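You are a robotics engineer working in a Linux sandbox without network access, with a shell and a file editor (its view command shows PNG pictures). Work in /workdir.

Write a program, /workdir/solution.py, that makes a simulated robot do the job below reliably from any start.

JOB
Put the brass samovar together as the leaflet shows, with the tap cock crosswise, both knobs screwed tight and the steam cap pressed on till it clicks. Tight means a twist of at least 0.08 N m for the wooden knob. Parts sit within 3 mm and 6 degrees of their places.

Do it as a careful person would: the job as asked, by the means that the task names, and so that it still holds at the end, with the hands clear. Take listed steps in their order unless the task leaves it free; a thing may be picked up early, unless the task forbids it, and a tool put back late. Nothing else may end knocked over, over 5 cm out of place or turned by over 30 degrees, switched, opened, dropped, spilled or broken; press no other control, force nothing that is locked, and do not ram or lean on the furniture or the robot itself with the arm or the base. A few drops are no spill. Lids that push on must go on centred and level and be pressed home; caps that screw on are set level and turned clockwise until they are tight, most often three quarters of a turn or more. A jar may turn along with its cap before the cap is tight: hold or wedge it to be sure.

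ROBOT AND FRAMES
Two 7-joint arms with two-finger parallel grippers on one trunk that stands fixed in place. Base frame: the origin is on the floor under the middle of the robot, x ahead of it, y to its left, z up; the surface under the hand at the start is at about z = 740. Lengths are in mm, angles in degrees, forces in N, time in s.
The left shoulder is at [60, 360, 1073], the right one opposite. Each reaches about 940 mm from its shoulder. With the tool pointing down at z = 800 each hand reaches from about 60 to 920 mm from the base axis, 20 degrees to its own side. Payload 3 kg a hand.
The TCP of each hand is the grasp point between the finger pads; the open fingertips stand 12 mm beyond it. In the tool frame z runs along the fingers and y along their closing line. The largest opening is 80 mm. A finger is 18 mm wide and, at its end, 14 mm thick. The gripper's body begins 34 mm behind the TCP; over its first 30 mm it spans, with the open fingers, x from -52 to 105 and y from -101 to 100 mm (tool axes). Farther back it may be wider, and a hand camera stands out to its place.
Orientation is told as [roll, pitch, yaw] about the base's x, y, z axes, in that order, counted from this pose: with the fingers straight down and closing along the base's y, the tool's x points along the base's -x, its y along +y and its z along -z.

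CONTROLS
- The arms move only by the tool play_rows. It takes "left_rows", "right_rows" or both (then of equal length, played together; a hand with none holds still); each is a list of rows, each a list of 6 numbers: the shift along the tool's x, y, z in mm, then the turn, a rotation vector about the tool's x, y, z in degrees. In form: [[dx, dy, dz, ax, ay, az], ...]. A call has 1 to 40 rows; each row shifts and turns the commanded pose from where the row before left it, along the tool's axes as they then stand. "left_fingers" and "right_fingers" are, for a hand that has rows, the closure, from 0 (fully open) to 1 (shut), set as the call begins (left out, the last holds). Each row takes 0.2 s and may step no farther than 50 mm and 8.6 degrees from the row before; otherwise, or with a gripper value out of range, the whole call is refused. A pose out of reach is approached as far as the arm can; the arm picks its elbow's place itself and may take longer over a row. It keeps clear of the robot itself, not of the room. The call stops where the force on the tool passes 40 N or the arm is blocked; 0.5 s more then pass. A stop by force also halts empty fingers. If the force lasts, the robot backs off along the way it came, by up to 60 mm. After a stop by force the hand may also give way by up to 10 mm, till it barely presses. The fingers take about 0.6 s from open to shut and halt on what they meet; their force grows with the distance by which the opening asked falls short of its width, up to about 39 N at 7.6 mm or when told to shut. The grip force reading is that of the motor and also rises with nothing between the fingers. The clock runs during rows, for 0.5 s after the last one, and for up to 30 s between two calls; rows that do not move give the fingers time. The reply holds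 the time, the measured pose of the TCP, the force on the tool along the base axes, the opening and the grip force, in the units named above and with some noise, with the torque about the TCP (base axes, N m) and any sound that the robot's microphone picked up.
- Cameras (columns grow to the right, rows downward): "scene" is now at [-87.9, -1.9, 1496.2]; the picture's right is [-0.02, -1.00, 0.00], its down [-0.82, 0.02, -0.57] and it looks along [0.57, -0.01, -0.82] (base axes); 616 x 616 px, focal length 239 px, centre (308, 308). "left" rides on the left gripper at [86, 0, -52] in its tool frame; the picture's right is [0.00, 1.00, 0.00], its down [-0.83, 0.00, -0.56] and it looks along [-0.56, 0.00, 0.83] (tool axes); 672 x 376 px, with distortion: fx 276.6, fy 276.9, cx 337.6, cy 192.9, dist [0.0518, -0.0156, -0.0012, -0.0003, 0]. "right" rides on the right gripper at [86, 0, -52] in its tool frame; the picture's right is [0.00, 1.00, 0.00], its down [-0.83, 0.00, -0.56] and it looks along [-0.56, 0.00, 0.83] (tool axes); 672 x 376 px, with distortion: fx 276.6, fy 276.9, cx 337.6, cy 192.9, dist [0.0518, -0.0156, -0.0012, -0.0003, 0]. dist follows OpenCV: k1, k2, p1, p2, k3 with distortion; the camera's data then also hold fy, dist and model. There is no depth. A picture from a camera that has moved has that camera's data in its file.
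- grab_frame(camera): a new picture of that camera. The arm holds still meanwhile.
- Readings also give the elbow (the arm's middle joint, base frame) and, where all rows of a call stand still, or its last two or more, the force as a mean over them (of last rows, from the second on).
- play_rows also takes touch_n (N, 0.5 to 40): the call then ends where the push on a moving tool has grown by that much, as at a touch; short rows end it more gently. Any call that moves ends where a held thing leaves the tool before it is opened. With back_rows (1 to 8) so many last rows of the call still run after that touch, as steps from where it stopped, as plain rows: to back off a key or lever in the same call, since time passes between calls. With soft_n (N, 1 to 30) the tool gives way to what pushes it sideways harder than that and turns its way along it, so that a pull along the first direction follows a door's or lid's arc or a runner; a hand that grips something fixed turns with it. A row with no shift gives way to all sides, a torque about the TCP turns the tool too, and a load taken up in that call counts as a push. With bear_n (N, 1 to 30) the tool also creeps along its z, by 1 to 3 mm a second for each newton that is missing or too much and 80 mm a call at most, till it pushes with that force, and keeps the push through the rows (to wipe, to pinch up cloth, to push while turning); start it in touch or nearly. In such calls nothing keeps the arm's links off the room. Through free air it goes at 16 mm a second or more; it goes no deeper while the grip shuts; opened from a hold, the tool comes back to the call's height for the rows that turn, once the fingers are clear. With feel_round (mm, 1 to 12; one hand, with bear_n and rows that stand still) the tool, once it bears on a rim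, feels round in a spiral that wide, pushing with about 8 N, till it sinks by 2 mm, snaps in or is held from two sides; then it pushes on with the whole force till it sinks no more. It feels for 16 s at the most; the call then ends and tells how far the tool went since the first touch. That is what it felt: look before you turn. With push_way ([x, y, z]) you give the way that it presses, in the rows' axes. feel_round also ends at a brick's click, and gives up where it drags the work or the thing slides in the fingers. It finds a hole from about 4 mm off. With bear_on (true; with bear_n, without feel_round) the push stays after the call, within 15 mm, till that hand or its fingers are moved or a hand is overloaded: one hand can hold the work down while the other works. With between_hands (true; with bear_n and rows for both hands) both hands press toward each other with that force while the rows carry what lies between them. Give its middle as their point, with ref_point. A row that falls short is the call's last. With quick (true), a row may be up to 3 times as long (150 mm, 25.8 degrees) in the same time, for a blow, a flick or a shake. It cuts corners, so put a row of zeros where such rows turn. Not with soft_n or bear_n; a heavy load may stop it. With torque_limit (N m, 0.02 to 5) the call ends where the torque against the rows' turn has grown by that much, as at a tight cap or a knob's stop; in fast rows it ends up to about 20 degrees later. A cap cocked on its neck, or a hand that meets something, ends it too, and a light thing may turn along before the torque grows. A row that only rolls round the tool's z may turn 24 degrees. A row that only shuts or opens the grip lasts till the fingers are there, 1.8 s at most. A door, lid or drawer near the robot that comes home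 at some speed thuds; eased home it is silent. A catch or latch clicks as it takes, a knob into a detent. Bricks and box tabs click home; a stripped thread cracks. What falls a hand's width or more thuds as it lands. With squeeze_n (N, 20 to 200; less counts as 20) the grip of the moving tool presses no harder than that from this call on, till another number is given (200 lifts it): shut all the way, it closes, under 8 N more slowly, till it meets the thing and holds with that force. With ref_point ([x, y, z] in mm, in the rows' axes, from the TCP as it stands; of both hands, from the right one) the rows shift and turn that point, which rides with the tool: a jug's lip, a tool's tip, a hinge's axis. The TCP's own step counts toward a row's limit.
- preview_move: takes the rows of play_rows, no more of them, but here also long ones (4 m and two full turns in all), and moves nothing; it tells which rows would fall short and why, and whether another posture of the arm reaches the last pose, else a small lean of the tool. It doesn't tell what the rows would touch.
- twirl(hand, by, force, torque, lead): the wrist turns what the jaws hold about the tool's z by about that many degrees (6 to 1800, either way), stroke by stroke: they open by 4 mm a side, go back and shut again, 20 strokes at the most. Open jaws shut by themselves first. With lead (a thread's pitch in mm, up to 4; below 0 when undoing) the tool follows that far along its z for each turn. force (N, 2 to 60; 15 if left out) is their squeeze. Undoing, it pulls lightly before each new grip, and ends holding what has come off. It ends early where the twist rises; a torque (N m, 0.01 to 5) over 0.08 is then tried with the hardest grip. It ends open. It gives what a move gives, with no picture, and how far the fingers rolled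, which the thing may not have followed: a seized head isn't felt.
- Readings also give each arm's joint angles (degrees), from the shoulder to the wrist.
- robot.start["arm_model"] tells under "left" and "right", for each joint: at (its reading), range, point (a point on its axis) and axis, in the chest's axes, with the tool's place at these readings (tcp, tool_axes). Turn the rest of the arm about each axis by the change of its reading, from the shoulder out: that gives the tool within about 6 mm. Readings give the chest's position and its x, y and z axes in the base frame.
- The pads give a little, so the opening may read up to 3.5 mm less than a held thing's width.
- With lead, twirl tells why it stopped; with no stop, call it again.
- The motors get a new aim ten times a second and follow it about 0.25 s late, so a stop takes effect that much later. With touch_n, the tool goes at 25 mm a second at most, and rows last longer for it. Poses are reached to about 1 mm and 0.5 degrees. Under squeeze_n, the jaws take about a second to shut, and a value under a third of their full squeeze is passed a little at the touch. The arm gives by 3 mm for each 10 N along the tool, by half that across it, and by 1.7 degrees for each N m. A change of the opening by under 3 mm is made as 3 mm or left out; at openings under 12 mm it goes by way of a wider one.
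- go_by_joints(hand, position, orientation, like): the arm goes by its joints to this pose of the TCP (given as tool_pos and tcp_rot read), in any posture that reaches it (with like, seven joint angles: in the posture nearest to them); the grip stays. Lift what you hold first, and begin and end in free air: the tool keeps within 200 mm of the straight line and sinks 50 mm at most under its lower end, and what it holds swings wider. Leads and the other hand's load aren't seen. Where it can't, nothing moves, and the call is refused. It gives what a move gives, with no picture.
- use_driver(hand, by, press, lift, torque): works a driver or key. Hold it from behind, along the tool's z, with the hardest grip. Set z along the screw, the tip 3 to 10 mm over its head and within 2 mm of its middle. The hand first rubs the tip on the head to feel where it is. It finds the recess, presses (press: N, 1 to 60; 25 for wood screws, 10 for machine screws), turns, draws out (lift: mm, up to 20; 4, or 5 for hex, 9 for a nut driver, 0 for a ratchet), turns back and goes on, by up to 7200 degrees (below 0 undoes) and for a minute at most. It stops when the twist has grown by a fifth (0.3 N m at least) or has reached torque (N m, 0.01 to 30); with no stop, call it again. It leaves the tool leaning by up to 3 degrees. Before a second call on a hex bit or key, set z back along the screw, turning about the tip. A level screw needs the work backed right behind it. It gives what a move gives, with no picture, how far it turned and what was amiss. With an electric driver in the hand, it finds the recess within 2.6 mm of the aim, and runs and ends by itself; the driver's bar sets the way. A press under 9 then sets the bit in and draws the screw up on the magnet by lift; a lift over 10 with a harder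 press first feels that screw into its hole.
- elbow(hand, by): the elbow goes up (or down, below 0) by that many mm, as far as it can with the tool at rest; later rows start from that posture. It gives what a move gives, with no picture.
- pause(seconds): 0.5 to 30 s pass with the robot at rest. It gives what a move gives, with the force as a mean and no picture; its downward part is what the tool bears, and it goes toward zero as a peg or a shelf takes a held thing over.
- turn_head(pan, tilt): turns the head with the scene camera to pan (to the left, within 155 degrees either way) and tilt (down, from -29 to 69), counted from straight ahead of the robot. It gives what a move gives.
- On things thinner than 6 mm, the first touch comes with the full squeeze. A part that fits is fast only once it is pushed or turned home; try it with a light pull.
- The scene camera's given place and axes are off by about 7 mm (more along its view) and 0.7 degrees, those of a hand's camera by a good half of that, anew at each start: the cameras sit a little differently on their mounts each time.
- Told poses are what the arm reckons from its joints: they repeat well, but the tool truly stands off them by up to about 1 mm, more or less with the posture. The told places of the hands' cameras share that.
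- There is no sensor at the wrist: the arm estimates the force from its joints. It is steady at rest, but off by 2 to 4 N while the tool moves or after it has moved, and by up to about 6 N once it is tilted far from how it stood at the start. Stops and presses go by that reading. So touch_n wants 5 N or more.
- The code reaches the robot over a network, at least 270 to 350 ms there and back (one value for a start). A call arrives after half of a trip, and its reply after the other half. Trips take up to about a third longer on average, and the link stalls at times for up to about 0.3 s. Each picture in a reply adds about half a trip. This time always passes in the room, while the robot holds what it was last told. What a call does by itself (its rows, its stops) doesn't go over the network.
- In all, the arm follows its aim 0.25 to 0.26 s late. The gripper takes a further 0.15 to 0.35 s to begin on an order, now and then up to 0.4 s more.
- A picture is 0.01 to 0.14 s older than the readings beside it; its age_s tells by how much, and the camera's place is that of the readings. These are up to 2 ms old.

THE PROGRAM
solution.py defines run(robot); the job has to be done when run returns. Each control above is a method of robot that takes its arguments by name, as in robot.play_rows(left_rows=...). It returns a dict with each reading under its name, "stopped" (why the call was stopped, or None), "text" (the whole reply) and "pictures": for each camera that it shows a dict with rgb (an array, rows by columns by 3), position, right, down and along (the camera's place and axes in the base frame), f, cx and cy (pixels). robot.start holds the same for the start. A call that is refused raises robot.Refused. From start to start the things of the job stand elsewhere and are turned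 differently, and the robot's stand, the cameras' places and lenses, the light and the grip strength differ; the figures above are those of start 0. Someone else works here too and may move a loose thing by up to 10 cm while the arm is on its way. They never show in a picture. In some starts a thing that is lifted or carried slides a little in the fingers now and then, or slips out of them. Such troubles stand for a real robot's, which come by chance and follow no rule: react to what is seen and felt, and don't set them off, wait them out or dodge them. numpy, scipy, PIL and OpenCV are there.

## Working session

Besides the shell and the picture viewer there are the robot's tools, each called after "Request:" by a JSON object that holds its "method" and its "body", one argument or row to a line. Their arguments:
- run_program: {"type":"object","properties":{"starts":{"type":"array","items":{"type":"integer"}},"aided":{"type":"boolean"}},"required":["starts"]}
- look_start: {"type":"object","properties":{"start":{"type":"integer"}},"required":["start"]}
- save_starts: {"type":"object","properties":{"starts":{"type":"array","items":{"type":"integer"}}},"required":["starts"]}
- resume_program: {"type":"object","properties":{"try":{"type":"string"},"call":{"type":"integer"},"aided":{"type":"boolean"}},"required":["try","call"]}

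Start 0 reads:
clock: 0.0
left_tool_pos: [499.5, 363.5, 1010.2]
left_tcp_rot: [0.0, 0.0, -0.1]
left_wrist_force: [0.0, 0.0, 0.0]
left_wrist_torque: [0.0, 0.0, 0.0]
left_opening: 79.9
left_gripper_force: 0.0
left_joint angles: [-2.1, -14.0, 1.7, 143.8, 0.5, 50.2, -0.9]
left_elbow: [64.1, 358.0, 1400.0]
right_tool_pos: [406.8, -56.4, 1064.0]
right_tcp_rot: [0.0, 0.0, 0.0]
right_wrist_force: [0.0, 0.0, 0.0]
right_wrist_torque: [0.0, 0.0, 0.0]
right_opening: 79.9
right_gripper_force: 0.0
right_joint angles: [31.2, -14.5, 9.6, 135.6, 2.8, 58.8, 39.0]
right_elbow: [51.9, -349.0, 1399.0]
chest position: [-0.1, -0.3, 1073.0]
chest axes: [[1.0, 0.0, 0.0], [0.0, 1.0, 0.0], [0.0, 0.0, 1.0]]
head pan, tilt: [-1.4, 55.6]
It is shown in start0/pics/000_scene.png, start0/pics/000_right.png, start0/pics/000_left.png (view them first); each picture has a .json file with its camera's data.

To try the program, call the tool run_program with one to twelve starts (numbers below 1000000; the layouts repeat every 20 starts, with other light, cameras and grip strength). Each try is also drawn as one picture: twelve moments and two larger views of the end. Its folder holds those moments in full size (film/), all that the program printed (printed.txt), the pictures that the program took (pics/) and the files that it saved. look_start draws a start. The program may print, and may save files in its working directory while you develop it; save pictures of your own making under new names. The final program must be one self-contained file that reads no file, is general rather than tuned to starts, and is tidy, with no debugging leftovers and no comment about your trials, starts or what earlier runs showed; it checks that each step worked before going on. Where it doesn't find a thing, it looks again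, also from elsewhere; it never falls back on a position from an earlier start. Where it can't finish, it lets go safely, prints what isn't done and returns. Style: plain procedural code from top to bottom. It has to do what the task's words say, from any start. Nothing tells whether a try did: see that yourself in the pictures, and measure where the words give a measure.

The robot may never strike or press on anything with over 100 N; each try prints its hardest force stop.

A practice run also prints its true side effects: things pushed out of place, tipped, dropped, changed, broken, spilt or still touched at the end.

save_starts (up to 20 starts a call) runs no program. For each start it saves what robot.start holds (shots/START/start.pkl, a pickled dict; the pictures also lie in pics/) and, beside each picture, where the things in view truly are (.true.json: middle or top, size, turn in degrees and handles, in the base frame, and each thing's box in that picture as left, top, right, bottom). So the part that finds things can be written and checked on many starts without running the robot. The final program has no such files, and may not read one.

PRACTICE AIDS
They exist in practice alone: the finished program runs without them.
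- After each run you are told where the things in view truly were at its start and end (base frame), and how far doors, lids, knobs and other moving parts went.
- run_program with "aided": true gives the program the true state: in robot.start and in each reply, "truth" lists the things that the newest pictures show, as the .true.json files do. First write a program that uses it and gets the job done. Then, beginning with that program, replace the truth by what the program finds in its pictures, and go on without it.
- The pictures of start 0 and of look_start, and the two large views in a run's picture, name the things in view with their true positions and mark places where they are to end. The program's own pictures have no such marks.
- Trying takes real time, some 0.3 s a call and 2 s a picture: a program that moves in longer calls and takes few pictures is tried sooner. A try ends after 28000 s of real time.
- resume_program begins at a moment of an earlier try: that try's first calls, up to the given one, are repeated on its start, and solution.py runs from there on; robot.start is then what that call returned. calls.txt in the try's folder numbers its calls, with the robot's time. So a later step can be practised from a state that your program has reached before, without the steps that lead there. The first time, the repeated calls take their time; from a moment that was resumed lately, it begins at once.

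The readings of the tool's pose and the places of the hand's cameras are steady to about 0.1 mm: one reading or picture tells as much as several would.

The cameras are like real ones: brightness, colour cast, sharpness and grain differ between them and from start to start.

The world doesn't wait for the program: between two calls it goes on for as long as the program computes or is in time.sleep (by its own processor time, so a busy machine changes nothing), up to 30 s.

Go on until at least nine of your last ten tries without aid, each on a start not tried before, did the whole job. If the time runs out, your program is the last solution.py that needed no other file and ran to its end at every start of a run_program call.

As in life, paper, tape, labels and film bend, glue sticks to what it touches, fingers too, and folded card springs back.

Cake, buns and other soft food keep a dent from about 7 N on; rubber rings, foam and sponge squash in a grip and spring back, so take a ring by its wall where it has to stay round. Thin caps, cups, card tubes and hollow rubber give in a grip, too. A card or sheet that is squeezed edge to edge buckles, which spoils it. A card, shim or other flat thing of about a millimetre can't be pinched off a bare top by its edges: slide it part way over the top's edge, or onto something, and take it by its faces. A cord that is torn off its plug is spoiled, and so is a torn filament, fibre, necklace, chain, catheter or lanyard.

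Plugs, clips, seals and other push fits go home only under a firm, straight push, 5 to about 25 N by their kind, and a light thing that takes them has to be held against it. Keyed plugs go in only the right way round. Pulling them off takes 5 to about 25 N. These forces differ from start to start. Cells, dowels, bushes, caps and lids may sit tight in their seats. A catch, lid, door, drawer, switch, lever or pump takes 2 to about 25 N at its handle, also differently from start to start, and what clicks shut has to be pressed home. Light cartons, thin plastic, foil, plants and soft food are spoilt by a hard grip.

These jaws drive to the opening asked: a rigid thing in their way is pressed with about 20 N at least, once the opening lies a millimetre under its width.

```bash
cd /workdir; ls -laR . | head -60; cat start0/pics/*.json
```

```text
.:
total 16
drwxr-xr-x  4 agent agent 4096 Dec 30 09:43 .
drwxr-xr-x 22 root  root  4096 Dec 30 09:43 ..
drwxr-xr-x  2 agent agent 4096 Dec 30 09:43 pics
drwxr-xr-x  3 agent agent 4096 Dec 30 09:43 start0

./pics:
total 8
drwxr-xr-x 2 agent agent 4096 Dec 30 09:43 .
drwxr-xr-x 4 agent agent 4096 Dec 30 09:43 ..

./start0:
total 12
drwxr-xr-x 3 agent agent 4096 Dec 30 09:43 .
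drwxr-xr-x 4 agent agent 4096 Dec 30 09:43 ..
drwxr-xr-x 2 agent agent 4096 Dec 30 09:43 pics

./start0/pics:
total 1120
drwxr-xr-x 2 agent agent   4096 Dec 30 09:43 .
drwxr-xr-x 3 agent agent   4096 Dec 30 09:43 ..
-rw-r--r-- 1 agent agent    271 Jan  1  1970 000_left.json
-rw-r--r-- 1 agent agent 288721 Jan  1  1970 000_left.png
-rw-r--r-- 1 agent agent    274 Jan  1  1970 000_right.json
-rw-r--r-- 1 agent agent 357587 Jan  1  1970 000_right.png
-rw-r--r-- 1 agent agent    196 Jan  1  1970 000_scene.json
-rw-r--r-- 1 agent agent 471373 Jan  1  1970 000_scene.png
{"position": [412.9, 364.5, 1061.7], "right": [-0.0, 1.0, 0.0022], "down": [0.8271, -0.0012, 0.5621], "along": [0.5621, 0.0019, -0.8271], "f": 276.6, "cx": 337.6, "cy": 192.9, "fy": 276.9, "dist": [0.0518, -0.0156, -0.0012, -0.0003, 0], "model": "radial", "age_s": 0.106}{"position": [319.6, -56.8, 1115.8], "right": [-0.0013, 1.0, 0.0021], "down": [0.8274, -0.0001, 0.5616], "along": [0.5616, 0.0025, -0.8274], "f": 276.6, "cx": 337.6, "cy": 192.9, "fy": 276.9, "dist": [0.0518, -0.0156, -0.0012, -0.0003, 0], "model": "radial", "age_s": 0.087}{"position": [-87.9, -1.9, 1496.2], "right": [-0.0249, -0.9997, 0.0], "down": [-0.8247, 0.0206, -0.5653], "along": [0.5651, -0.0141, -0.8249], "f": 238.7, "cx": 308.0, "cy": 308.0, "age_s": 0.098}
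```

View /workdir/start0/pics/000_scene.png

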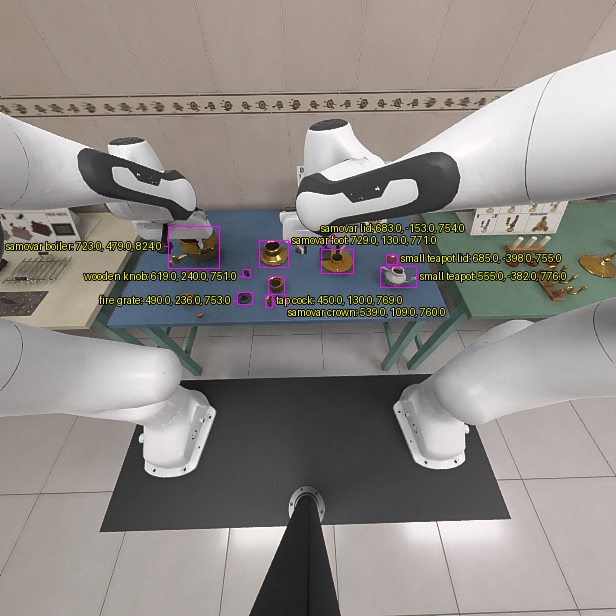

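View /workdir/start0/pics/000_right.png

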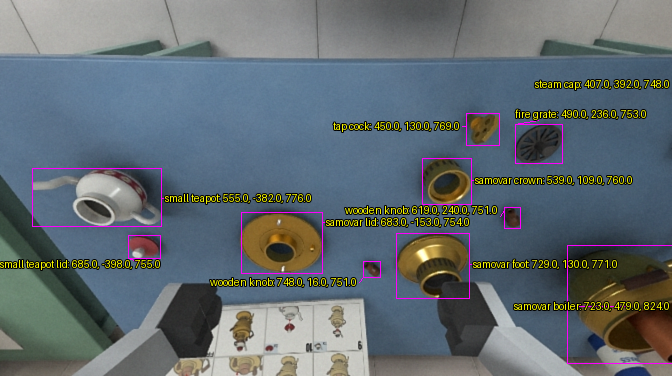

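View /workdir/start0/pics/000_left.png

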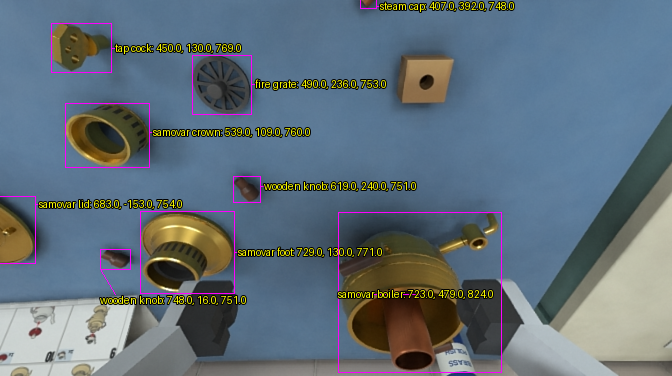

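Request:
{"method": "save_starts", "body": {
  "starts": [0,1,2,3,4,5,6,7,8,9,10,11,12,13,14,15,16,17,18,19]
}}

```text
shots/0: start.pkl, pics/000_scene.true.json, pics/000_right.true.json, pics/000_left.true.json
shots/1: start.pkl, pics/000_scene.true.json, pics/000_right.true.json, pics/000_left.true.json
shots/2: start.pkl, pics/000_scene.true.json, pics/000_right.true.json, pics/000_left.true.json
shots/3: start.pkl, pics/000_scene.true.json, pics/000_right.true.json, pics/000_left.true.json
shots/4: start.pkl, pics/000_scene.true.json, pics/000_right.true.json, pics/000_left.true.json
shots/5: start.pkl, pics/000_scene.true.json, pics/000_right.true.json, pics/000_left.true.json
shots/6: start.pkl, pics/000_scene.true.json, pics/000_right.true.json, pics/000_left.true.json
shots/7: start.pkl, pics/000_scene.true.json, pics/000_right.true.json, pics/000_left.true.json
shots/8: start.pkl, pics/000_scene.true.json, pics/000_right.true.json, pics/000_left.true.json
shots/9: start.pkl, pics/000_scene.true.json, pics/000_right.true.json, pics/000_left.true.json
shots/10: start.pkl, pics/000_scene.true.json, pics/000_right.true.json, pics/000_left.true.json
shots/11: start.pkl, pics/000_scene.true.json, pics/000_right.true.json, pics/000_left.true.json
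shots/12: start.pkl, pics/000_scene.true.json, pics/000_right.true.json, pics/000_left.true.json
shots/13: start.pkl, pics/000_scene.true.json, pics/000_right.true.json, pics/000_left.true.json
shots/14: start.pkl, pics/000_scene.true.json, pics/000_right.true.json, pics/000_left.true.json
shots/15: start.pkl, pics/000_scene.true.json, pics/000_right.true.json, pics/000_left.true.json
shots/16: start.pkl, pics/000_scene.true.json, pics/000_right.true.json, pics/000_left.true.json
shots/17: start.pkl, pics/000_scene.true.json, pics/000_right.true.json, pics/000_left.true.json
shots/18: start.pkl, pics/000_scene.true.json, pics/000_right.true.json, pics/000_left.true.json
shots/19: start.pkl, pics/000_scene.true.json, pics/000_right.true.json, pics/000_left.true.json
```

```bash
cd /workdir; ls -R shots | head -40; nproc; free -g; python3 -c "import cv2, scipy, numpy; print(cv2.__version__, scipy.__version__, numpy.__version__)"; python3 --version; pip list 2>/dev/null
```

```text
shots:
0
1
10
11
12
13
14
15
16
17
18
19
2
3
4
5
6
7
8
9

shots/0:
pics
start.pkl

shots/0/pics:
000_left.json
000_left.png
000_left.true.json
000_right.json
000_right.png
000_right.true.json
000_scene.json
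000_scene.png
000_scene.true.json

shots/1:
pics
start.pkl
2
               total        used        free      shared  buff/cache   available
Mem:               3           0           3           0           0           3
Swap:              0           0           0
4.12.0 1.16.1 2.3.5
Python 3.13.15
```

```bash
cd /workdir; cat shots/0/pics/000_scene.true.json; echo; cat shots/0/pics/000_left.true.json; echo; python3 -c "
import pickle
s=pickle.load(open('shots/0/start.pkl','rb'))
for k,v in s.items():
    if k=='pictures':
        for c,p in v.items(): print(c,{a:(b.shape if hasattr(b,'shape') else b) for a,b in p.items()})
    else: print(k,':',v)
"; python3 -m pip list 2>/dev/null; which gcc g++ cc
```

```text
{"time_s": 0.0, "things": [{"name": "samovar foot", "centre": [729.0, 130.0, 771.0], "size": [132.0, 132.0, 62.0], "yaw": -100.0, "tilt": 0, "foot_top_z": [740.0, 802.0], "box": [259, 240, 288, 267]}, {"name": "fire grate", "centre": [490.0, 236.0, 753.0], "size": [59.0, 59.0, 26.0], "yaw": 172.0, "tilt": 0, "foot_top_z": [740.0, 766.0], "box": [237, 292, 252, 304]}, {"name": "samovar boiler", "centre": [723.0, 479.0, 824.0], "size": [232.0, 239.0, 168.0], "yaw": -147.0, "tilt": 0, "foot_top_z": [740.0, 908.0], "box": [168, 226, 219, 268]}, {"name": "tap cock", "centre": [450.0, 130.0, 769.0], "size": [38.0, 19.0, 58.0], "yaw": -25.0, "tilt": 0, "foot_top_z": [740.0, 798.0], "box": [265, 295, 272, 307]}, {"name": "samovar lid", "centre": [683.0, -153.0, 754.0], "size": [146.0, 146.0, 29.0], "yaw": -3.0, "tilt": 0, "foot_top_z": [740.0, 769.0], "box": [321, 249, 353, 273]}, {"name": "samovar crown", "centre": [539.0, 109.0, 760.0], "size": [59.0, 59.0, 40.0], "yaw": 60.0, "tilt": 0, "foot_top_z": [740.0, 780.0], "box": [268, 276, 284, 294]}, {"name": "small teapot",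 "centre": [555.0, -382.0, 776.0], "size": [144.0, 79.0, 72.0], "yaw": 58.0, "tilt": 0, "foot_top_z": [740.0, 812.0], "box": [380, 266, 416, 287]}, {"name": "small teapot lid", "centre": [685.0, -398.0, 755.0], "size": [48.0, 48.0, 30.0], "yaw": -121.0, "tilt": 0, "foot_top_z": [740.0, 770.0], "box": [386, 255, 397, 264]}, {"name": "wooden knob", "centre": [619.0, 240.0, 751.0], "size": [21.0, 21.0, 35.0], "yaw": 30.0, "tilt": 92, "foot_top_z": [739.0, 762.0], "box": [243, 269, 250, 277]}, {"name": "wooden knob", "centre": [748.0, 16.0, 751.0], "size": [21.0, 21.0, 35.0], "yaw": 44.0, "tilt": 92, "foot_top_z": [739.0, 762.0]}, {"name": "steam cap", "centre": [407.0, 392.0, 748.0], "size": [16.0, 16.0, 23.0], "yaw": 132.0, "tilt": 90, "foot_top_z": [740.0, 756.0]}]}
{"time_s": 0.0, "things": [{"name": "samovar foot", "centre": [729.0, 130.0, 771.0], "size": [132.0, 132.0, 62.0], "yaw": -100.0, "tilt": 0, "foot_top_z": [740.0, 802.0], "box": [140, 211, 234, 293]}, {"name": "fire grate", "centre": [490.0, 236.0, 753.0], "size": [59.0, 59.0, 26.0], "yaw": 172.0, "tilt": 0, "foot_top_z": [740.0, 766.0], "box": [192, 55, 251, 114]}, {"name": "samovar boiler", "centre": [723.0, 479.0, 824.0], "size": [232.0, 239.0, 168.0], "yaw": -147.0, "tilt": 0, "foot_top_z": [740.0, 908.0], "box": [338, 212, 501, 372]}, {"name": "tap cock", "centre": [450.0, 130.0, 769.0], "size": [38.0, 19.0, 58.0], "yaw": -25.0, "tilt": 0, "foot_top_z": [740.0, 798.0], "box": [51, 23, 111, 72]}, {"name": "samovar lid", "centre": [683.0, -153.0, 754.0], "size": [146.0, 146.0, 29.0], "yaw": -3.0, "tilt": 0, "foot_top_z": [740.0, 769.0], "box": [-14, 196, 35, 263]}, {"name": "samovar crown", "centre": [539.0, 109.0, 760.0], "size": [59.0, 59.0, 40.0], "yaw": 60.0, "tilt": 0, "foot_top_z": [740.0, 780.0], "box":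 [65, 103, 149, 167]}, {"name": "small teapot", "centre": [555.0, -382.0, 776.0], "size": [144.0, 79.0, 72.0], "yaw": 58.0, "tilt": 0, "foot_top_z": [740.0, 812.0]}, {"name": "small teapot lid", "centre": [685.0, -398.0, 755.0], "size": [48.0, 48.0, 30.0], "yaw": -121.0, "tilt": 0, "foot_top_z": [740.0, 770.0]}, {"name": "wooden knob", "centre": [619.0, 240.0, 751.0], "size": [21.0, 21.0, 35.0], "yaw": 30.0, "tilt": 92, "foot_top_z": [739.0, 762.0], "box": [233, 176, 260, 202]}, {"name": "wooden knob", "centre": [748.0, 16.0, 751.0], "size": [21.0, 21.0, 35.0], "yaw": 44.0, "tilt": 92, "foot_top_z": [739.0, 762.0], "box": [100, 249, 130, 269]}, {"name": "steam cap", "centre": [407.0, 392.0, 748.0], "size": [16.0, 16.0, 23.0], "yaw": 132.0, "tilt": 90, "foot_top_z": [740.0, 756.0], "box": [360, -1, 376, 8]}]}
stopped : None
text : clock: 0.0
left_tool_pos: [499.5, 363.5, 1010.2]
left_tcp_rot: [0.0, 0.0, -0.1]
left_wrist_force: [0.0, 0.0, 0.0]
left_wrist_torque: [0.0, 0.0, 0.0]
left_opening: 79.9
left_gripper_force: 0.0
left_joint angles: [-2.1, -14.0, 1.7, 143.8, 0.5, 50.2, -0.9]
left_elbow: [64.1, 358.0, 1400.0]
right_tool_pos: [406.8, -56.4, 1064.0]
right_tcp_rot: [0.0, 0.0, 0.0]
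right_wrist_force: [0.0, 0.0, 0.0]
right_wrist_torque: [0.0, 0.0, 0.0]
right_opening: 79.9
right_gripper_force: 0.0
right_joint angles: [31.2, -14.5, 9.6, 135.6, 2.8, 58.8, 39.0]
right_elbow: [51.9, -349.0, 1399.0]
chest position: [-0.1, -0.3, 1073.0]
chest axes: [[1.0, 0.0, 0.0], [0.0, 1.0, 0.0], [0.0, 0.0, 1.0]]
head pan, tilt: [-1.4, 55.6]
clock : 0.0
left_tool_pos : [499.5, 363.5, 1010.2]
left_tcp_rot : [0.0, 0.0, -0.1]
left_wrist_force : [0.0, 0.0, 0.0]
left_wrist_torque : [0.0, 0.0, 0.0]
left_opening : 79.9
left_gripper_force : 0.0
left_joint angles : [-2.1, -14.0, 1.7, 143.8, 0.5, 50.2, -0.9]
left_elbow : [64.1, 358.0, 1400.0]
right_tool_pos : [406.8, -56.4, 1064.0]
right_tcp_rot : [0.0, 0.0, 0.0]
right_wrist_force : [0.0, 0.0, 0.0]
right_wrist_torque : [0.0, 0.0, 0.0]
right_opening : 79.9
right_gripper_force : 0.0
right_joint angles : [31.2, -14.5, 9.6, 135.6, 2.8, 58.8, 39.0]
right_elbow : [51.9, -349.0, 1399.0]
chest position : [-0.1, -0.3, 1073.0]
chest axes : [[1.0, 0.0, 0.0], [0.0, 1.0, 0.0], [0.0, 0.0, 1.0]]
head pan, tilt : [-1.4, 55.6]
scene {'position': (3,), 'right': (3,), 'down': (3,), 'along': (3,), 'f': 238.7, 'cx': 308.0, 'cy': 308.0, 'age_s': 0.098, 'rgb': (616, 616, 3)}
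right {'position': (3,), 'right': (3,), 'down': (3,), 'along': (3,), 'f': 276.6, 'cx': 337.6, 'cy': 192.9, 'fy': 276.9, 'dist': (5,), 'model': 'radial', 'age_s': 0.087, 'rgb': (376, 672, 3)}
left {'position': (3,), 'right': (3,), 'down': (3,), 'along': (3,), 'f': 276.6, 'cx': 337.6, 'cy': 192.9, 'fy': 276.9, 'dist': (5,), 'model': 'radial', 'age_s': 0.106, 'rgb': (376, 672, 3)}
arm_model : {'left': {'at': [-2.12, -14.02, 1.66, 143.82, 0.47, 50.17, -0.91], 'range': [[-164.0, 164.0], [-99.0, 99.0], [-164.0, 164.0], [6.0, 174.0], [-164.0, 164.0], [-33.0, 179.0], [-209.0, 119.0]], 'point': [[60.0, 360.0, 0.0], [60.0, 360.0, 0.0], [-16.5, 357.2, 306.6], [63.5, 357.7, 326.6], [411.3, 362.1, 144.2], [411.3, 362.1, 144.2], [499.4, 363.4, 37.2]], 'axis': [[0.0, 0.0, -1.0], [-0.037, 0.9993, 0.0], [0.2421, 0.009, -0.9702], [-0.0089, 0.9999, 0.007], [-0.7682, -0.0113, 0.6401], [-0.0141, 0.9999, 0.0007], [-0.0006, -0.0007, 1.0]], 'slides': [False, False, False, False, False, False, False], 'tcp': [499.4, 363.5, -62.8], 'tool_axes': [[-1.0, 0.0018, -0.0006], [0.0018, 1.0, 0.0007], [0.0006, 0.0007, -1.0]]}, 'right': {'at': [31.17, -14.54, 9.57, 135.57, 2.82, 58.8, 39.01], 'range': [[-164.0, 164.0], [-99.0, 99.0], [-164.0, 164.0], [6.0, 174.0], [-164.0, 164.0], [-33.0, 179.0], [-209.0, 119.0]], 'point': [[60.0, -360.0, 0.0], [60.0, -360.0, 0.0], [-7.9, -401.1, 305.9], [52.4, -348.6, 326.3], [338.4, -111.9, 197.9], [338.4, -111.9, 197.9], [406.8, -56.5, 91.0]], 'axis': [[0.0, 0.0, 1.0], [-0.5176, 0.8556, 0.0], [-0.2149, -0.13, 0.968], [-0.648, 0.7605, -0.0417], [0.665, 0.5382, -0.5178], [-0.629, 0.7774, 0.0003], [-0.0001, 0.0004, -1.0]], 'slides': [False, False, False, False, False, False, False], 'tcp': [406.8, -56.5, -9.0], 'tool_axes': [[-1.0, 0.0006, 0.0001], [0.0006, 1.0, 0.0004], [-0.0001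, 0.0004, -1.0]]}}which: no gcc in (/usr/local/sbin:/usr/local/bin:/usr/sbin:/usr/bin:/sbin:/bin)
which: no g++ in (/usr/local/sbin:/usr/local/bin:/usr/sbin:/usr/bin:/sbin:/bin)
which: no cc in (/usr/local/sbin:/usr/local/bin:/usr/sbin:/usr/bin:/sbin:/bin)
```

Request:
{"method": "look_start", "body": {
  "start": 1
}}

```text
clock: 0.0
left_tool_pos: [475.0, 340.8, 1028.6]
left_tcp_rot: [0.0, 0.0, 0.0]
left_wrist_force: [0.0, 0.0, 0.0]
left_wrist_torque: [0.0, 0.0, 0.0]
left_opening: 80.0
left_gripper_force: 0.1
left_joint angles: [2.0, -20.0, 0.7, 146.5, 0.3, 53.4, 2.5]
left_elbow: [30.0, 359.9, 1398.0]
right_tool_pos: [569.2, -122.1, 1067.9]
right_tcp_rot: [0.0, -0.1, 0.0]
right_wrist_force: [0.0, 0.0, 0.0]
right_wrist_torque: [0.0, 0.0, 0.0]
right_opening: 80.0
right_gripper_force: 0.1
right_joint angles: [20.6, 2.6, 4.5, 115.8, -0.3, 61.5, 25.2]
right_elbow: [148.0, -320.0, 1384.9]
chest position: [0.1, -0.2, 1072.9]
chest axes: [[1.0, -0.0002, 0.0], [0.0002, 1.0, 0.0], [0.0, 0.0, 1.0]]
head pan, tilt: [5.8, 48.1]
pictures: runs/002_start1/pics/000_scene.png, runs/002_start1/pics/000_right.png, runs/002_start1/pics/000_left.png
```

```bash
cd /workdir; cat > montage.py <<'E'
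import sys, cv2, numpy as np
def montage(files, out, cols=2, scale=1.0, crop=None):
    ims=[]
    for f in files:
        im=cv2.imread(f) if isinstance(f,str) else f
        if crop: im=im[crop[1]:crop[3],crop[0]:crop[2]]
        if scale!=1: im=cv2.resize(im,None,fx=scale,fy=scale,interpolation=cv2.INTER_CUBIC if scale>1 else cv2.INTER_AREA)
        ims.append(im)
    h=max(i.shape[0] for i in ims); w=max(i.shape[1] for i in ims)
    rows=(len(ims)+cols-1)//cols
    M=np.zeros((rows*h,cols*w,3),np.uint8)
    for k,i in enumerate(ims):
        M[(k//cols)*h:(k//cols)*h+i.shape[0],(k%cols)*w:(k%cols)*w+i.shape[1]]=i
    cv2.imwrite(out,M)
if __name__=='__main__':
    import argparse
    a=argparse.ArgumentParser(); a.add_argument('files',nargs='+'); a.add_argument('-o',default='/tmp/m.png'); a.add_argument('-c',type=int,default=2); a.add_argument('-s',type=float,default=1); a.add_argument('--crop',type=int,nargs=4)
    a=a.parse_args(); montage(a.files,a.o,a.c,a.s,a.crop)
E
python3 montage.py shots/{0,1,2,3,4,5,6,7}/pics/000_scene.png -c 2 -s 2 --crop 90 150 530 380
python3 - <<'E'
import json,glob
for s in range(20):
    t=json.load(open(f'/workdir/shots/{s}/pics/000_scene.true.json'))['things']
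    d={}
    for c in ['scene','left','right']:
        for x in json.load(open(f'/workdir/shots/{s}/pics/000_{c}.true.json'))['things']:
            d[(x['name'],tuple(x['centre']))]=x
    print(s,'; '.join(f"{x['name'].replace('samovar ','').replace('small ','')} {int(x['centre'][0])},{int(x['centre'][1])},{int(x['centre'][2])} y{int(x['yaw'])} t{x['tilt']}" for x in d.values()))
sz={}
for s in range(20):
    for x in json.load(open(f'/workdir/shots/{s}/pics/000_scene.true.json'))['things']:
        sz.setdefault(x['name'],set()).add(tuple(x['size']))
for k in sz: print(k,sz[k])
E
```

```text
0 foot 729,130,771 y-100 t0; fire grate 490,236,753 y172 t0; boiler 723,479,824 y-147 t0; tap cock 450,130,769 y-25 t0; lid 683,-153,754 y-3 t0; crown 539,109,760 y60 t0; teapot 555,-382,776 y58 t0; teapot lid 685,-398,755 y-121 t0; wooden knob 619,240,751 y30 t92; wooden knob 748,16,751 y44 t92; steam cap 407,392,748 y132 t90
1 foot 683,185,771 y-78 t0; fire grate 409,247,753 y-98 t0; boiler 595,399,824 y0 t0; tap cock 560,208,769 y-22 t0; lid 639,-93,754 y-28 t0; crown 405,-229,760 y45 t0; teapot 543,-286,776 y-76 t0; teapot lid 474,-94,755 y53 t0; wooden knob 552,119,751 y126 t92; wooden knob 474,110,751 y162 t92; steam cap 442,422,748 y-25 t90; leaflet 889,-39,873 y-93 t0
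2 foot 812,178,771 y163 t0; fire grate 606,233,753 y-91 t0; boiler 841,454,824 y160 t0; tap cock 654,534,769 y170 t0; lid 757,-45,754 y98 t0; crown 862,-238,760 y1 t0; teapot 657,-255,776 y-172 t0; teapot lid 560,0,755 y152 t0; wooden knob 566,417,751 y59 t92; wooden knob 531,-158,751 y102 t92; steam cap 641,-35,748 y86 t90
3 foot 595,10,771 y89 t0; fire grate 429,269,753 y5 t0; boiler 651,261,824 y164 t0; tap cock 488,-37,769 y-90 t0; lid 634,-207,754 y-66 t0; crown 388,-36,760 y161 t0; teapot 585,-428,776 y-12 t0; teapot lid 421,-464,755 y11 t0; wooden knob 389,-221,751 y48 t92; wooden knob 726,-8,751 y-108 t92; steam cap 442,-192,748 y-129 t90
4 foot 555,36,771 y170 t0; fire grate 495,243,753 y90 t0; boiler 701,287,824 y-86 t0; tap cock 515,153,769 y86 t0; lid 680,-321,754 y-86 t0; crown 634,-168,760 y-55 t0; teapot 496,-454,776 y-152 t0; teapot lid 717,-495,755 y155 t0; wooden knob 698,-11,751 y-160 t92; wooden knob 681,-55,751 y0 t92; steam cap 458,142,748 y179 t90
5 foot 591,-18,771 y-70 t0; fire grate 414,101,753 y-60 t0; boiler 677,256,824 y-170 t0; tap cock 375,176,769 y-138 t0; lid 534,-245,754 y-90 t0; crown 423,-443,760 y152 t0; teapot 366,-246,776 y-87 t0; teapot lid 586,-473,755 y-121 t0; wooden knob 458,-9,751 y-149 t92; wooden knob 323,67,751 y23 t92; steam cap 328,-1,748 y125 t90; leaflet 819,-259,873 y-86 t0
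6 foot 630,214,771 y-43 t0; fire grate 479,272,753 y-80 t0; boiler 692,526,824 y-154 t0; tap cock 386,436,769 y70 t0; lid 542,11,754 y93 t0; crown 655,-350,760 y-174 t0; teapot 441,-318,776 y148 t0; teapot lid 624,-145,755 y129 t0; wooden knob 379,94,751 y-38 t92; wooden knob 395,-15,751 y57 t92; steam cap 491,408,748 y-15 t90
7 foot 621,104,771 y-80 t0; fire grate 330,418,753 y-108 t0; boiler 510,331,824 y-92 t0; tap cock 501,564,769 y-171 t0; lid 656,-276,754 y1 t0; crown 411,-62,760 y-10 t0; teapot 444,-395,776 y-120 t0; teapot lid 418,-197,755 y66 t0; wooden knob 533,-14,751 y108 t92; wooden knob 585,-42,751 y45 t92; steam cap 410,84,748 y-176 t90; leaflet 860,-170,873 y-92 t0
8 foot 677,80,771 y60 t0; fire grate 460,424,753 y-98 t0; boiler 823,346,824 y-94 t0; tap cock 511,291,769 y-24 t0; lid 669,-130,754 y-179 t0; crown 521,40,760 y110 t0; teapot 577,-331,776 y-138 t0; teapot lid 743,-356,755 y116 t0; wooden knob 821,-110,751 y-50 t92; wooden knob 510,-39,751 y-125 t92; steam cap 574,367,748 y5 t90; leaflet 992,-139,873 y-95 t0
9 foot 751,71,771 y-114 t0; fire grate 596,247,753 y-178 t0; boiler 848,375,824 y158 t0; tap cock 473,174,769 y50 t0; lid 754,-136,754 y19 t0; crown 601,-141,760 y45 t0; teapot 775,-355,776 y-175 t0; teapot lid 608,-463,755 y-99 t0; wooden knob 477,108,751 y13 t92; wooden knob 529,6,751 y-146 t92; steam cap 585,-63,748 y6 t90
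10 foot 793,136,771 y-126 t0; fire grate 443,160,753 y-91 t0; boiler 744,438,824 y96 t0; tap cock 555,115,769 y70 t0; lid 577,-61,754 y-30 t0; crown 561,-353,760 y-120 t0; teapot 428,-307,776 y64 t0; teapot lid 789,-319,755 y-17 t0; wooden knob 551,-235,751 y-50 t92; wooden knob 661,189,751 y-131 t92; steam cap 548,312,748 y-28 t90; leaflet 973,-195,873 y-93 t0
11 foot 636,84,771 y63 t0; fire grate 472,-9,753 y-1 t0; boiler 628,390,824 y-91 t0; tap cock 517,101,769 y-97 t0; lid 716,-129,754 y-27 t0; crown 466,-114,760 y118 t0; teapot 562,-430,776 y101 t0; teapot lid 566,-241,755 y14 t0; wooden knob 590,-43,751 y-95 t92; wooden knob 598,-313,751 y178 t92; leaflet 957,-201,873 y-88 t0
12 foot 736,-18,771 y-104 t0; fire grate 557,188,753 y4 t0; boiler 875,272,824 y54 t0; tap cock 494,280,769 y-22 t0; lid 701,-228,754 y-174 t0; crown 496,-273,760 y-134 t0; teapot 510,-457,776 y156 t0; teapot lid 699,-381,755 y29 t0; wooden knob 826,-170,751 y-46 t92; wooden knob 528,-354,751 y151 t92; steam cap 642,327,748 y-148 t90; leaflet 965,-253,873 y-91 t0
13 foot 740,236,771 y172 t0; fire grate 361,363,753 y-170 t0; boiler 628,561,824 y126 t0; tap cock 382,213,769 y45 t0; lid 588,-2,754 y117 t0; crown 461,167,760 y-167 t0; teapot 470,-183,776 y-161 t0; teapot lid 670,-250,755 y168 t0; wooden knob 395,-11,751 y-103 t92; wooden knob 598,-257,751 y57 t92; steam cap 554,178,748 y46 t90
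14 foot 702,154,771 y-170 t0; fire grate 502,241,753 y59 t0; boiler 777,441,824 y124 t0; tap cock 495,520,769 y166 t0; lid 674,-86,754 y100 t0; crown 482,72,760 y98 t0; teapot 484,-273,776 y-73 t0; teapot lid 619,-296,755 y-161 t0; wooden knob 537,-60,751 y80 t92; wooden knob 425,234,751 y36 t92; steam cap 570,396,748 y-160 t90; leaflet 950,-166,873 y-96 t0
15 foot 552,-43,771 y127 t0; fire grate 453,206,753 y179 t0; boiler 630,195,824 y-94 t0; tap cock 490,415,769 y-119 t0; lid 667,-296,754 y-174 t0; crown 454,-253,760 y-41 t0; teapot 491,-407,776 y-20 t0; teapot lid 700,-79,755 y60 t0; wooden knob 422,-150,751 y-160 t92; wooden knob 385,-43,751 y-109 t92; steam cap 397,123,748 y138 t90; leaflet 896,-246,873 y-88 t0
16 foot 712,80,771 y71 t0; fire grate 552,7,753 y-6 t0; boiler 770,323,824 y91 t0; tap cock 416,434,769 y43 t0; lid 708,-126,754 y-4 t0; crown 478,-113,760 y-94 t0; teapot 532,-364,776 y146 t0; teapot lid 707,-377,755 y-81 t0; wooden knob 418,77,751 y-64 t92; wooden knob 423,-206,751 y-152 t92; steam cap 570,-157,748 y55 t90; leaflet 917,-238,873 y-90 t0
17 foot 784,10,771 y166 t0; fire grate 505,-99,753 y-124 t0; boiler 737,249,824 y7 t0; tap cock 548,176,769 y168 t0; lid 765,-191,754 y-103 t0; crown 612,-504,760 y172 t0; teapot 781,-483,776 y-17 t0; teapot lid 538,-323,755 y74 t0; wooden knob 575,-217,751 y-115 t92; wooden knob 502,-245,751 y-137 t92; steam cap 537,232,748 y153 t90
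18 foot 562,55,771 y84 t0; fire grate 708,71,753 y3 t0; boiler 704,372,824 y14 t0; tap cock 716,174,769 y5 t0; lid 730,-130,754 y92 t0; crown 540,-136,760 y103 t0; teapot 541,-332,776 y7 t0; teapot lid 731,-332,755 y-65 t0; wooden knob 434,-56,751 y65 t92; wooden knob 614,-53,751 y176 t92; steam cap 800,43,748 y-33 t90
19 foot 630,94,771 y-10 t0; fire grate 404,221,753 y-23 t0; boiler 784,344,824 y98 t0; tap cock 486,502,769 y-119 t0; lid 666,-154,754 y177 t0; crown 517,-36,760 y99 t0; teapot 436,-232,776 y119 t0; teapot lid 586,-321,755 y127 t0; wooden knob 541,-138,751 y-123 t92; wooden knob 482,70,751 y175 t92; steam cap 437,46,748 y-4 t90; leaflet 878,-135,873 y-91 t0
samovar foot {(132.0, 132.0, 62.0)}
fire grate {(59.0, 59.0, 26.0)}
samovar boiler {(232.0, 239.0, 168.0)}
tap cock {(38.0, 19.0, 58.0)}
samovar lid {(146.0, 146.0, 29.0)}
samovar crown {(59.0, 59.0, 40.0)}
small teapot {(144.0, 79.0, 72.0)}
small teapot lid {(48.0, 48.0, 30.0)}
wooden knob {(21.0, 21.0, 35.0)}
steam cap {(16.0, 16.0, 23.0)}
leaflet {(420.0, 193.0, 265.0)}
```

View /tmp/m.png

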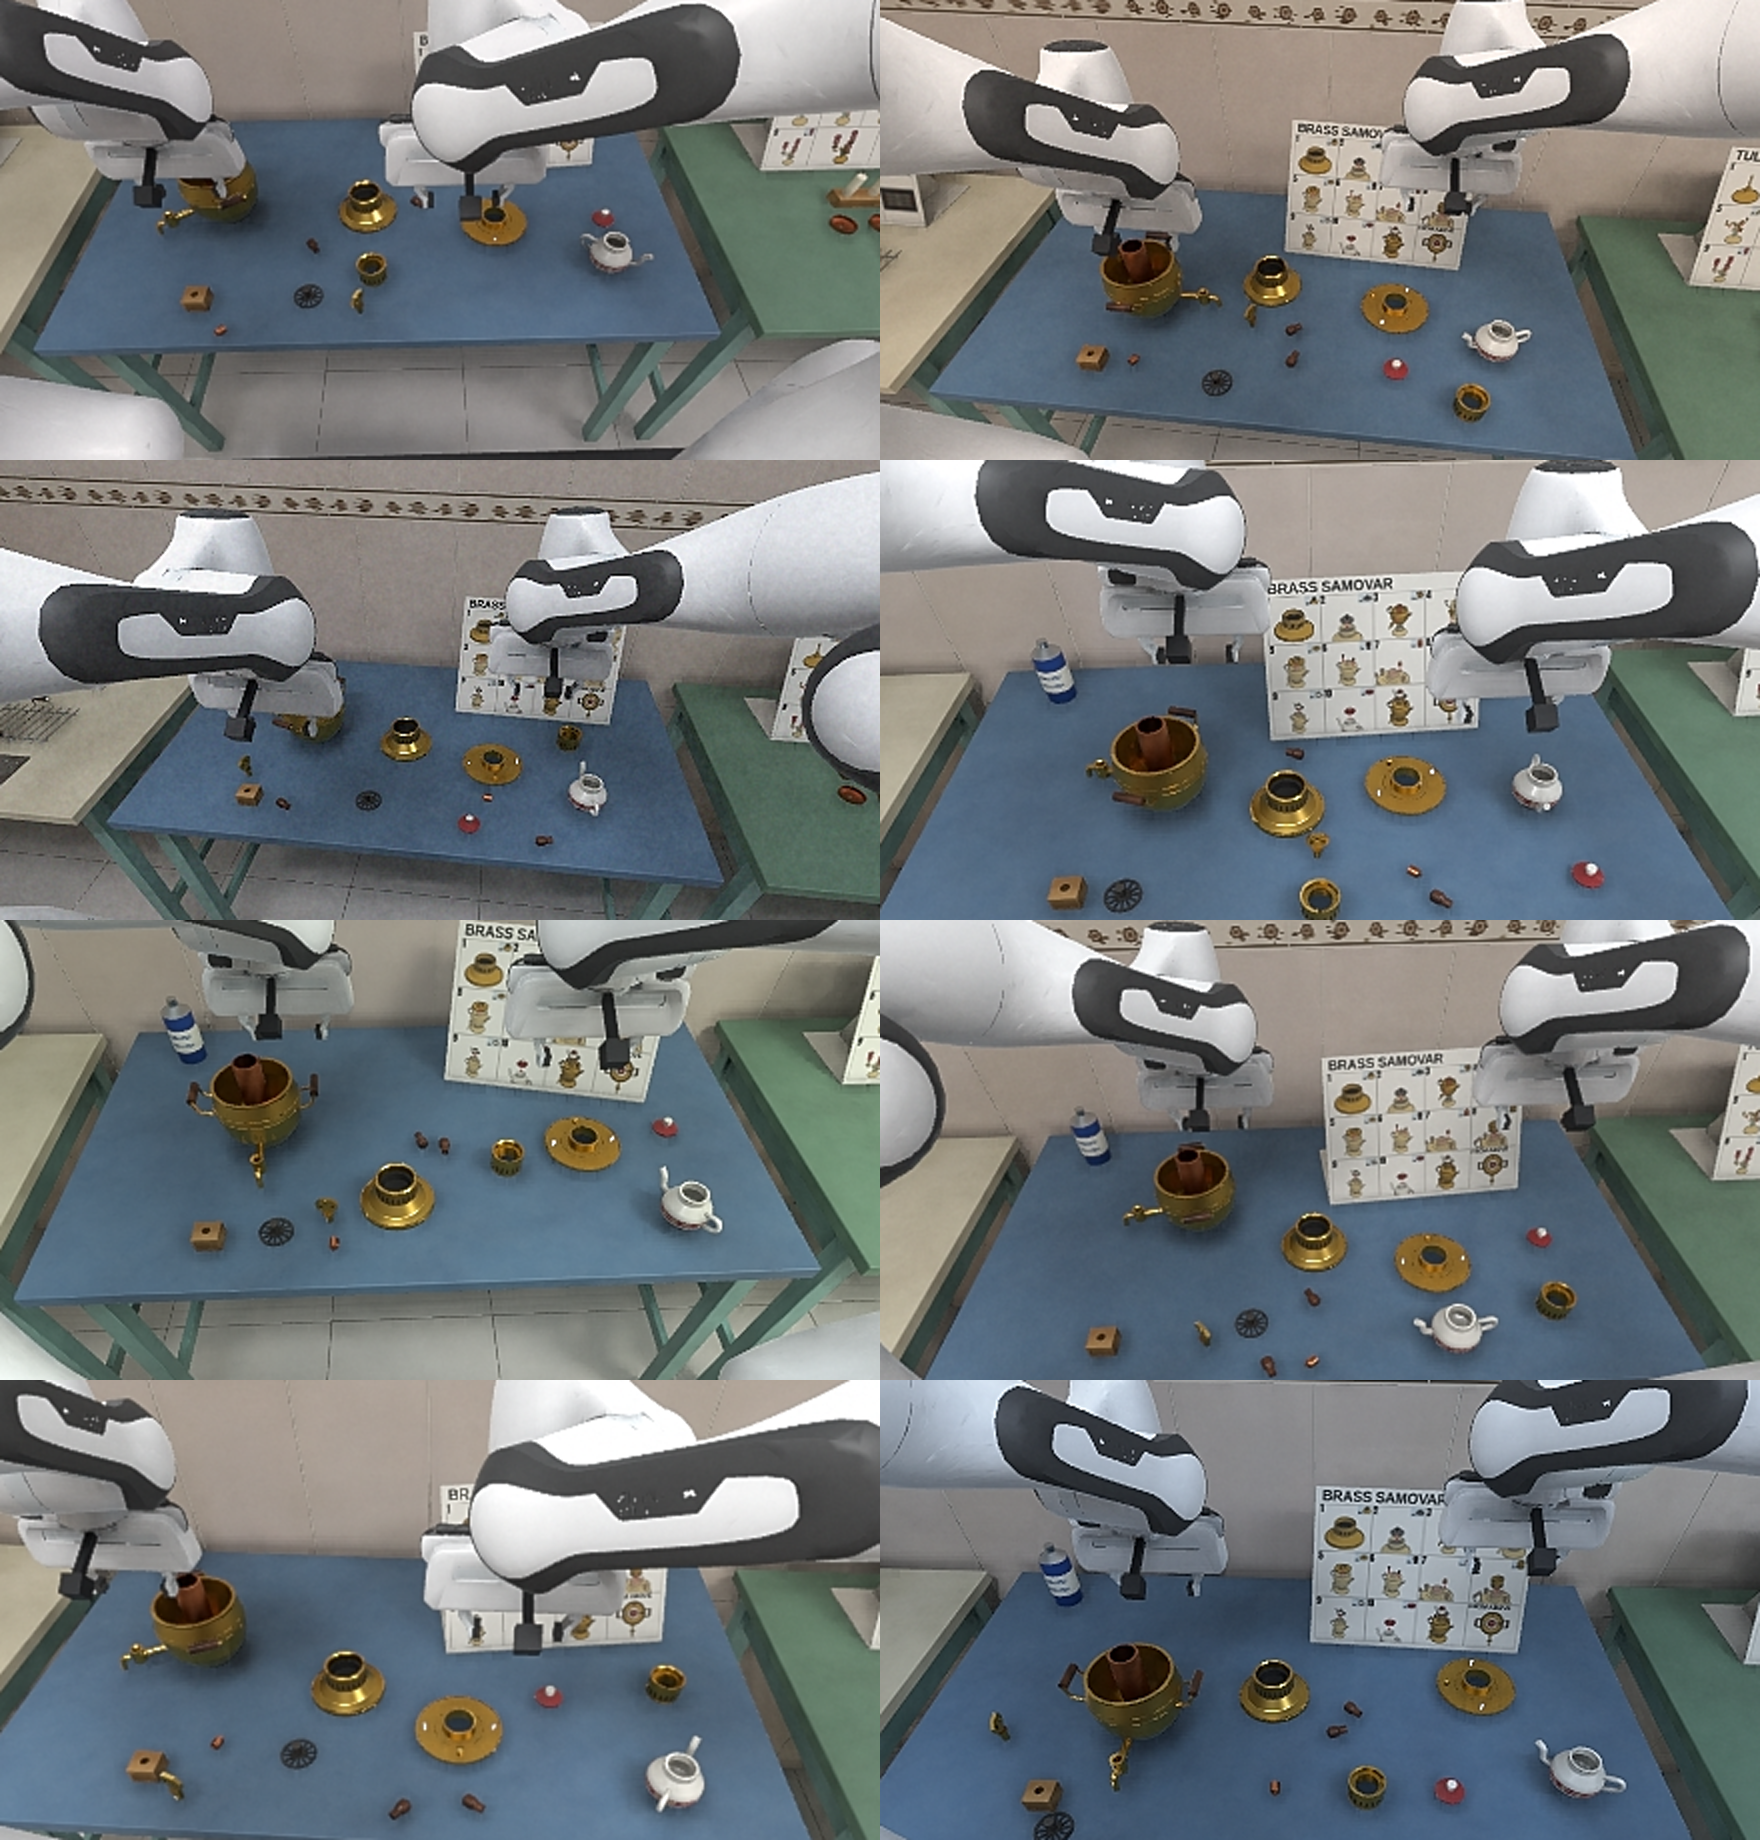

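```bash
cd /workdir; cat > lib.py <<'E'
import numpy as np, cv2, pickle
from scipy.spatial.transform import Rotation as Rot
R0=np.diag([-1.0,1,-1])
S={}
def rpy2R(r): return Rot.from_euler('xyz',r,degrees=True).as_matrix()@R0
def R2rpy(R): return Rot.from_matrix(R@R0).as_euler('xyz',degrees=True)
def init(robot):
    S['robot']=robot; S['r']=robot.start
def note(r):
    S['r']=r; return r
def pose(h):
    r=S['r']; return np.array(r[h+'_tool_pos'],float), rpy2R(r[h+'_tcp_rot'])
def rows_to(p0,R0_,p1,R1,step=45,ang=8,nmin=1):
    rv=Rot.from_matrix(R0_.T@R1).as_rotvec()
    n=int(max(nmin,np.ceil(np.linalg.norm(p1-p0)/step),np.ceil(np.degrees(np.linalg.norm(rv))/ang)))
    rows=[];R=R0_
    for i in range(n):
        rows.append(list(R.T@(p1-p0)/n)+list(np.degrees(rv)/n))
        R=R@Rot.from_rotvec(rv/n).as_matrix()
    return [[float(x) for x in r] for r in rows]
def play(h,rows,fingers=None,**kw):
    while rows:
        a={h+'_rows':rows[:40]}
        if fingers is not None: a[h+'_fingers']=fingers
        r=note(S['robot'].play_rows(**a,**kw)); rows=rows[40:]
        if r['stopped']: print('STOP',r['stopped']); break
    return r
def move(h,p,R=None,fingers=None,step=45,ang=8,**kw):
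    p0,Ra=pose(h)
    if R is None: R=Ra
    r=play(h,rows_to(p0,Ra,np.array(p,float),R,step,ang),fingers,**kw)
    q,Rq=pose(h)
    e=np.linalg.norm(q-p); ea=np.degrees(Rot.from_matrix(Rq.T@R).magnitude())
    if e>2 or ea>1: print('move err',h,np.round(p),np.round(q-p,1),round(ea,1))
    return r
def grab(c):
    r=S['robot'].grab_frame(camera=c)
    return r['pictures'][c], r
def dump(name,obj):
    pickle.dump(obj,open(name+'.pkl','wb'))
CAMP=np.array([86,0,-52.]); CAMA=np.array([-0.5619,0,0.8272])
E
cat > e1.py <<'E'
def run(robot):
    init(robot)
    T={t['name']:t for t in robot.start['truth']} if isinstance(robot.start['truth'],list) else robot.start['truth']
    print(T)
    h='right'
    R=rpy2R([0,-35,0])
    r=move(h,[600,-100,1000],R)
    print(r['text']); print(r.keys(), r['pictures'].keys())
    p,r=grab(h); print(r['text']); print(r.keys())
    for z in (1010,940,870):
        for y in (70,-40,-150):
            cam=np.array([700,y,z+10])
            if z==870: cam[0]=680; cam[2]=900
            move(h,cam-R@CAMP,R)
            p,r=grab(h)
E
cat lib.py e1.py > solution.py
```

```text
(no output)
```

Request:
{"method": "run_program", "body": {
  "starts": [1],
  "aided": true
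}}

```text
start 1: the program ran to its end; ended at 23 s after 20 calls; force stops 0; side effects: none; picture: runs/003_start1/film.png
truly, at the start (base frame, mm): samovar foot middle [683.0, 185.0, 771.0], turned -78.0 degrees; fire grate middle [409.0, 247.0, 753.0], turned -98.0 degrees; samovar boiler middle [595.0, 399.0, 824.0], turned 0.0 degrees; tap cock middle [560.0, 208.0, 769.0], turned -22.0 degrees; samovar lid middle [639.0, -93.0, 754.0], turned -28.0 degrees; samovar crown middle [405.0, -229.0, 760.0], turned 45.0 degrees; small teapot middle [543.0, -286.0, 776.0], turned -76.0 degrees; small teapot lid middle [474.0, -94.0, 755.0], turned 53.0 degrees; wooden knob middle [552.0, 119.0, 751.0], turned 126.0 degrees; wooden knob middle [474.0, 110.0, 751.0], turned 162.0 degrees; steam cap middle [442.0, 422.0, 748.0], turned -25.0 degrees; leaflet middle [889.0, -39.0, 873.0], turned -93.0 degrees
truly, at the end (base frame, mm): samovar foot middle [683.0, 185.0, 771.0], turned -78.0 degrees; fire grate middle [409.0, 247.0, 753.0], turned -98.0 degrees; samovar boiler middle [595.0, 399.0, 824.0], turned 0.0 degrees; tap cock middle [560.0, 208.0, 769.0], turned -22.0 degrees; samovar lid middle [639.0, -93.0, 754.0], turned -28.0 degrees; samovar crown middle [405.0, -229.0, 760.0], turned 45.0 degrees; small teapot middle [543.0, -286.0, 776.0], turned -76.0 degrees; small teapot lid middle [474.0, -94.0, 755.0], turned 53.0 degrees; wooden knob middle [552.0, 119.0, 751.0], turned 126.0 degrees; wooden knob middle [474.0, 110.0, 751.0], turned 162.0 degrees; steam cap middle [442.0, 422.0, 748.0], turned -25.0 degrees; leaflet middle [889.0, -39.0, 873.0], turned -93.0 degrees
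.0, 58.0], 'yaw': -22.0, 'tilt': 0, 'foot_top_z': [740.0, 798.0]}, 'samovar lid': {'name': 'samovar lid', 'centre': [639.0, -93.0, 754.0], 'size': [146.0, 146.0, 29.0], 'yaw': -28.0, 'tilt': 0, 'foot_top_z': [740.0, 769.0]}, 'samovar crown': {'name': 'samovar crown', 'centre': [405.0, -229.0, 760.0], 'size': [59.0, 59.0, 40.0], 'yaw': 45.0, 'tilt': 0, 'foot_top_z': [740.0, 780.0]}, 'small teapot': {'name': 'small teapot', 'centre': [543.0, -286.0, 776.0], 'size': [144.0, 79.0, 72.0], 'yaw': -76.0, 'tilt': 0, 'foot_top_z': [740.0, 812.0]}, 'small teapot lid': {'name': 'small teapot lid', 'centre': [474.0, -94.0, 755.0], 'size': [48.0, 48.0, 30.0], 'yaw': 53.0, 'tilt': 0, 'foot_top_z': [740.0, 770.0]}, 'wooden knob': {'name': 'wooden knob', 'centre': [474.0, 110.0, 751.0], 'size': [21.0, 21.0, 35.0], 'yaw': 162.0, 'tilt': 92, 'foot_top_z': [739.0, 762.0]}, 'steam cap': {'name': 'steam cap', 'centre': [442.0, 422.0, 748.0], 'size': [16.0, 16.0, 23.0], 'yaw': -25.0, 'tilt': 90, 'foot_top_z': [740.0, 756.0]}, 'leaflet': {'name': 'leaflet', 'centre': [889.0, -39.0, 873.0], 'size': [420.0, 193.0, 265.0], 'yaw': -93.0, 'tilt': 0, 'foot_top_z': [740.0, 1005.0]}}
clock: 1.7
left_tool_pos: [474.8, 340.8, 1028.7]
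left_tcp_rot: [0.0, 0.0, 0.0]
left_wrist_force: [0.3, 0.2, 0.2]
left_wrist_torque: [-0.02, 0.03, -0.02]
left_opening: 80.0
left_gripper_force: 0.1
left_joint angles: [2.0, -20.0, 0.7, 146.5, 0.3, 53.4, 2.5]
left_elbow: [30.0, 359.9, 1398.0]
right_tool_pos: [600.1, -99.2, 1001.3]
right_tcp_rot: [-0.3, -35.0, 0.1]
right_wrist_force: [0.0, -0.8, 1.0]
right_wrist_torque: [0.19, 0.27, 0.27]
right_opening: 80.0
right_gripper_force: 0.1
right_joint angles: [23.5, 5.8, 0.6, 131.1, -53.2, 17.3, 71.9]
right_elbow: [164.0, -314.0, 1379.0]
right joints allow a turn about the tool's z of: [50.0, -280.0]
chest position: [-0.1, -0.2, 1072.9]
chest axes: [[1.0, 0.0, 0.0001], [0.0, 1.0, 0.0], [-0.0001, 0.0, 1.0]]
head pan, tilt: [5.8, 48.1]
dict_keys(['stopped', 'text', 'clock', 'left_tool_pos', 'left_tcp_rot', 'left_wrist_force', 'left_wrist_torque', 'left_opening', 'left_gripper_force', 'left_joint angles', 'left_elbow', 'right_tool_pos', 'right_tcp_rot', 'right_wrist_force', 'right_wrist_torque', 'right_opening', 'right_gripper_force', 'right_joint angles', 'right_elbow', "right joints allow a turn about the tool's z of", 'chest position', 'chest axes', 'head pan, tilt', 'truth', 'pictures']) dict_keys([])
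taken
dict_keys(['stopped', 'text', 'taken', 'truth', 'pictures'])
```

```bash
cd /workdir; ls runs/003_start1 runs/003_start1/pics; cat runs/003_start1/calls.txt | cut -c1-200; python3 montage.py runs/003_start1/pics/*right.png -c 3
```

```text
runs/003_start1:
calls.txt
film
film.png
pics
printed.txt
solution.py

runs/003_start1/pics:
000_left.json
000_left.png
000_right.json
000_right.png
000_scene.json
000_scene.png
002_right.json
002_right.png
004_right.json
004_right.png
007_right.json
007_right.png
009_right.json
009_right.png
011_right.json
011_right.png
014_right.json
014_right.png
016_right.json
016_right.png
018_right.json
018_right.png
021_right.json
021_right.png
023_right.json
023_right.png
1 1.7 s play_rows
2 2.1 s grab_frame
3 4.3 s play_rows
4 4.7 s grab_frame
5 6.3 s play_rows
6 6.7 s grab_frame
7 8.2 s play_rows
8 8.6 s grab_frame
9 10.9 s play_rows
10 11.2 s grab_frame
11 12.8 s play_rows
12 13.2 s grab_frame
13 14.8 s play_rows
14 15.2 s grab_frame
15 17.4 s play_rows
16 17.8 s grab_frame
17 20.1 s play_rows
18 20.5 s grab_frame
19 22.2 s play_rows
20 22.5 s grab_frame
```

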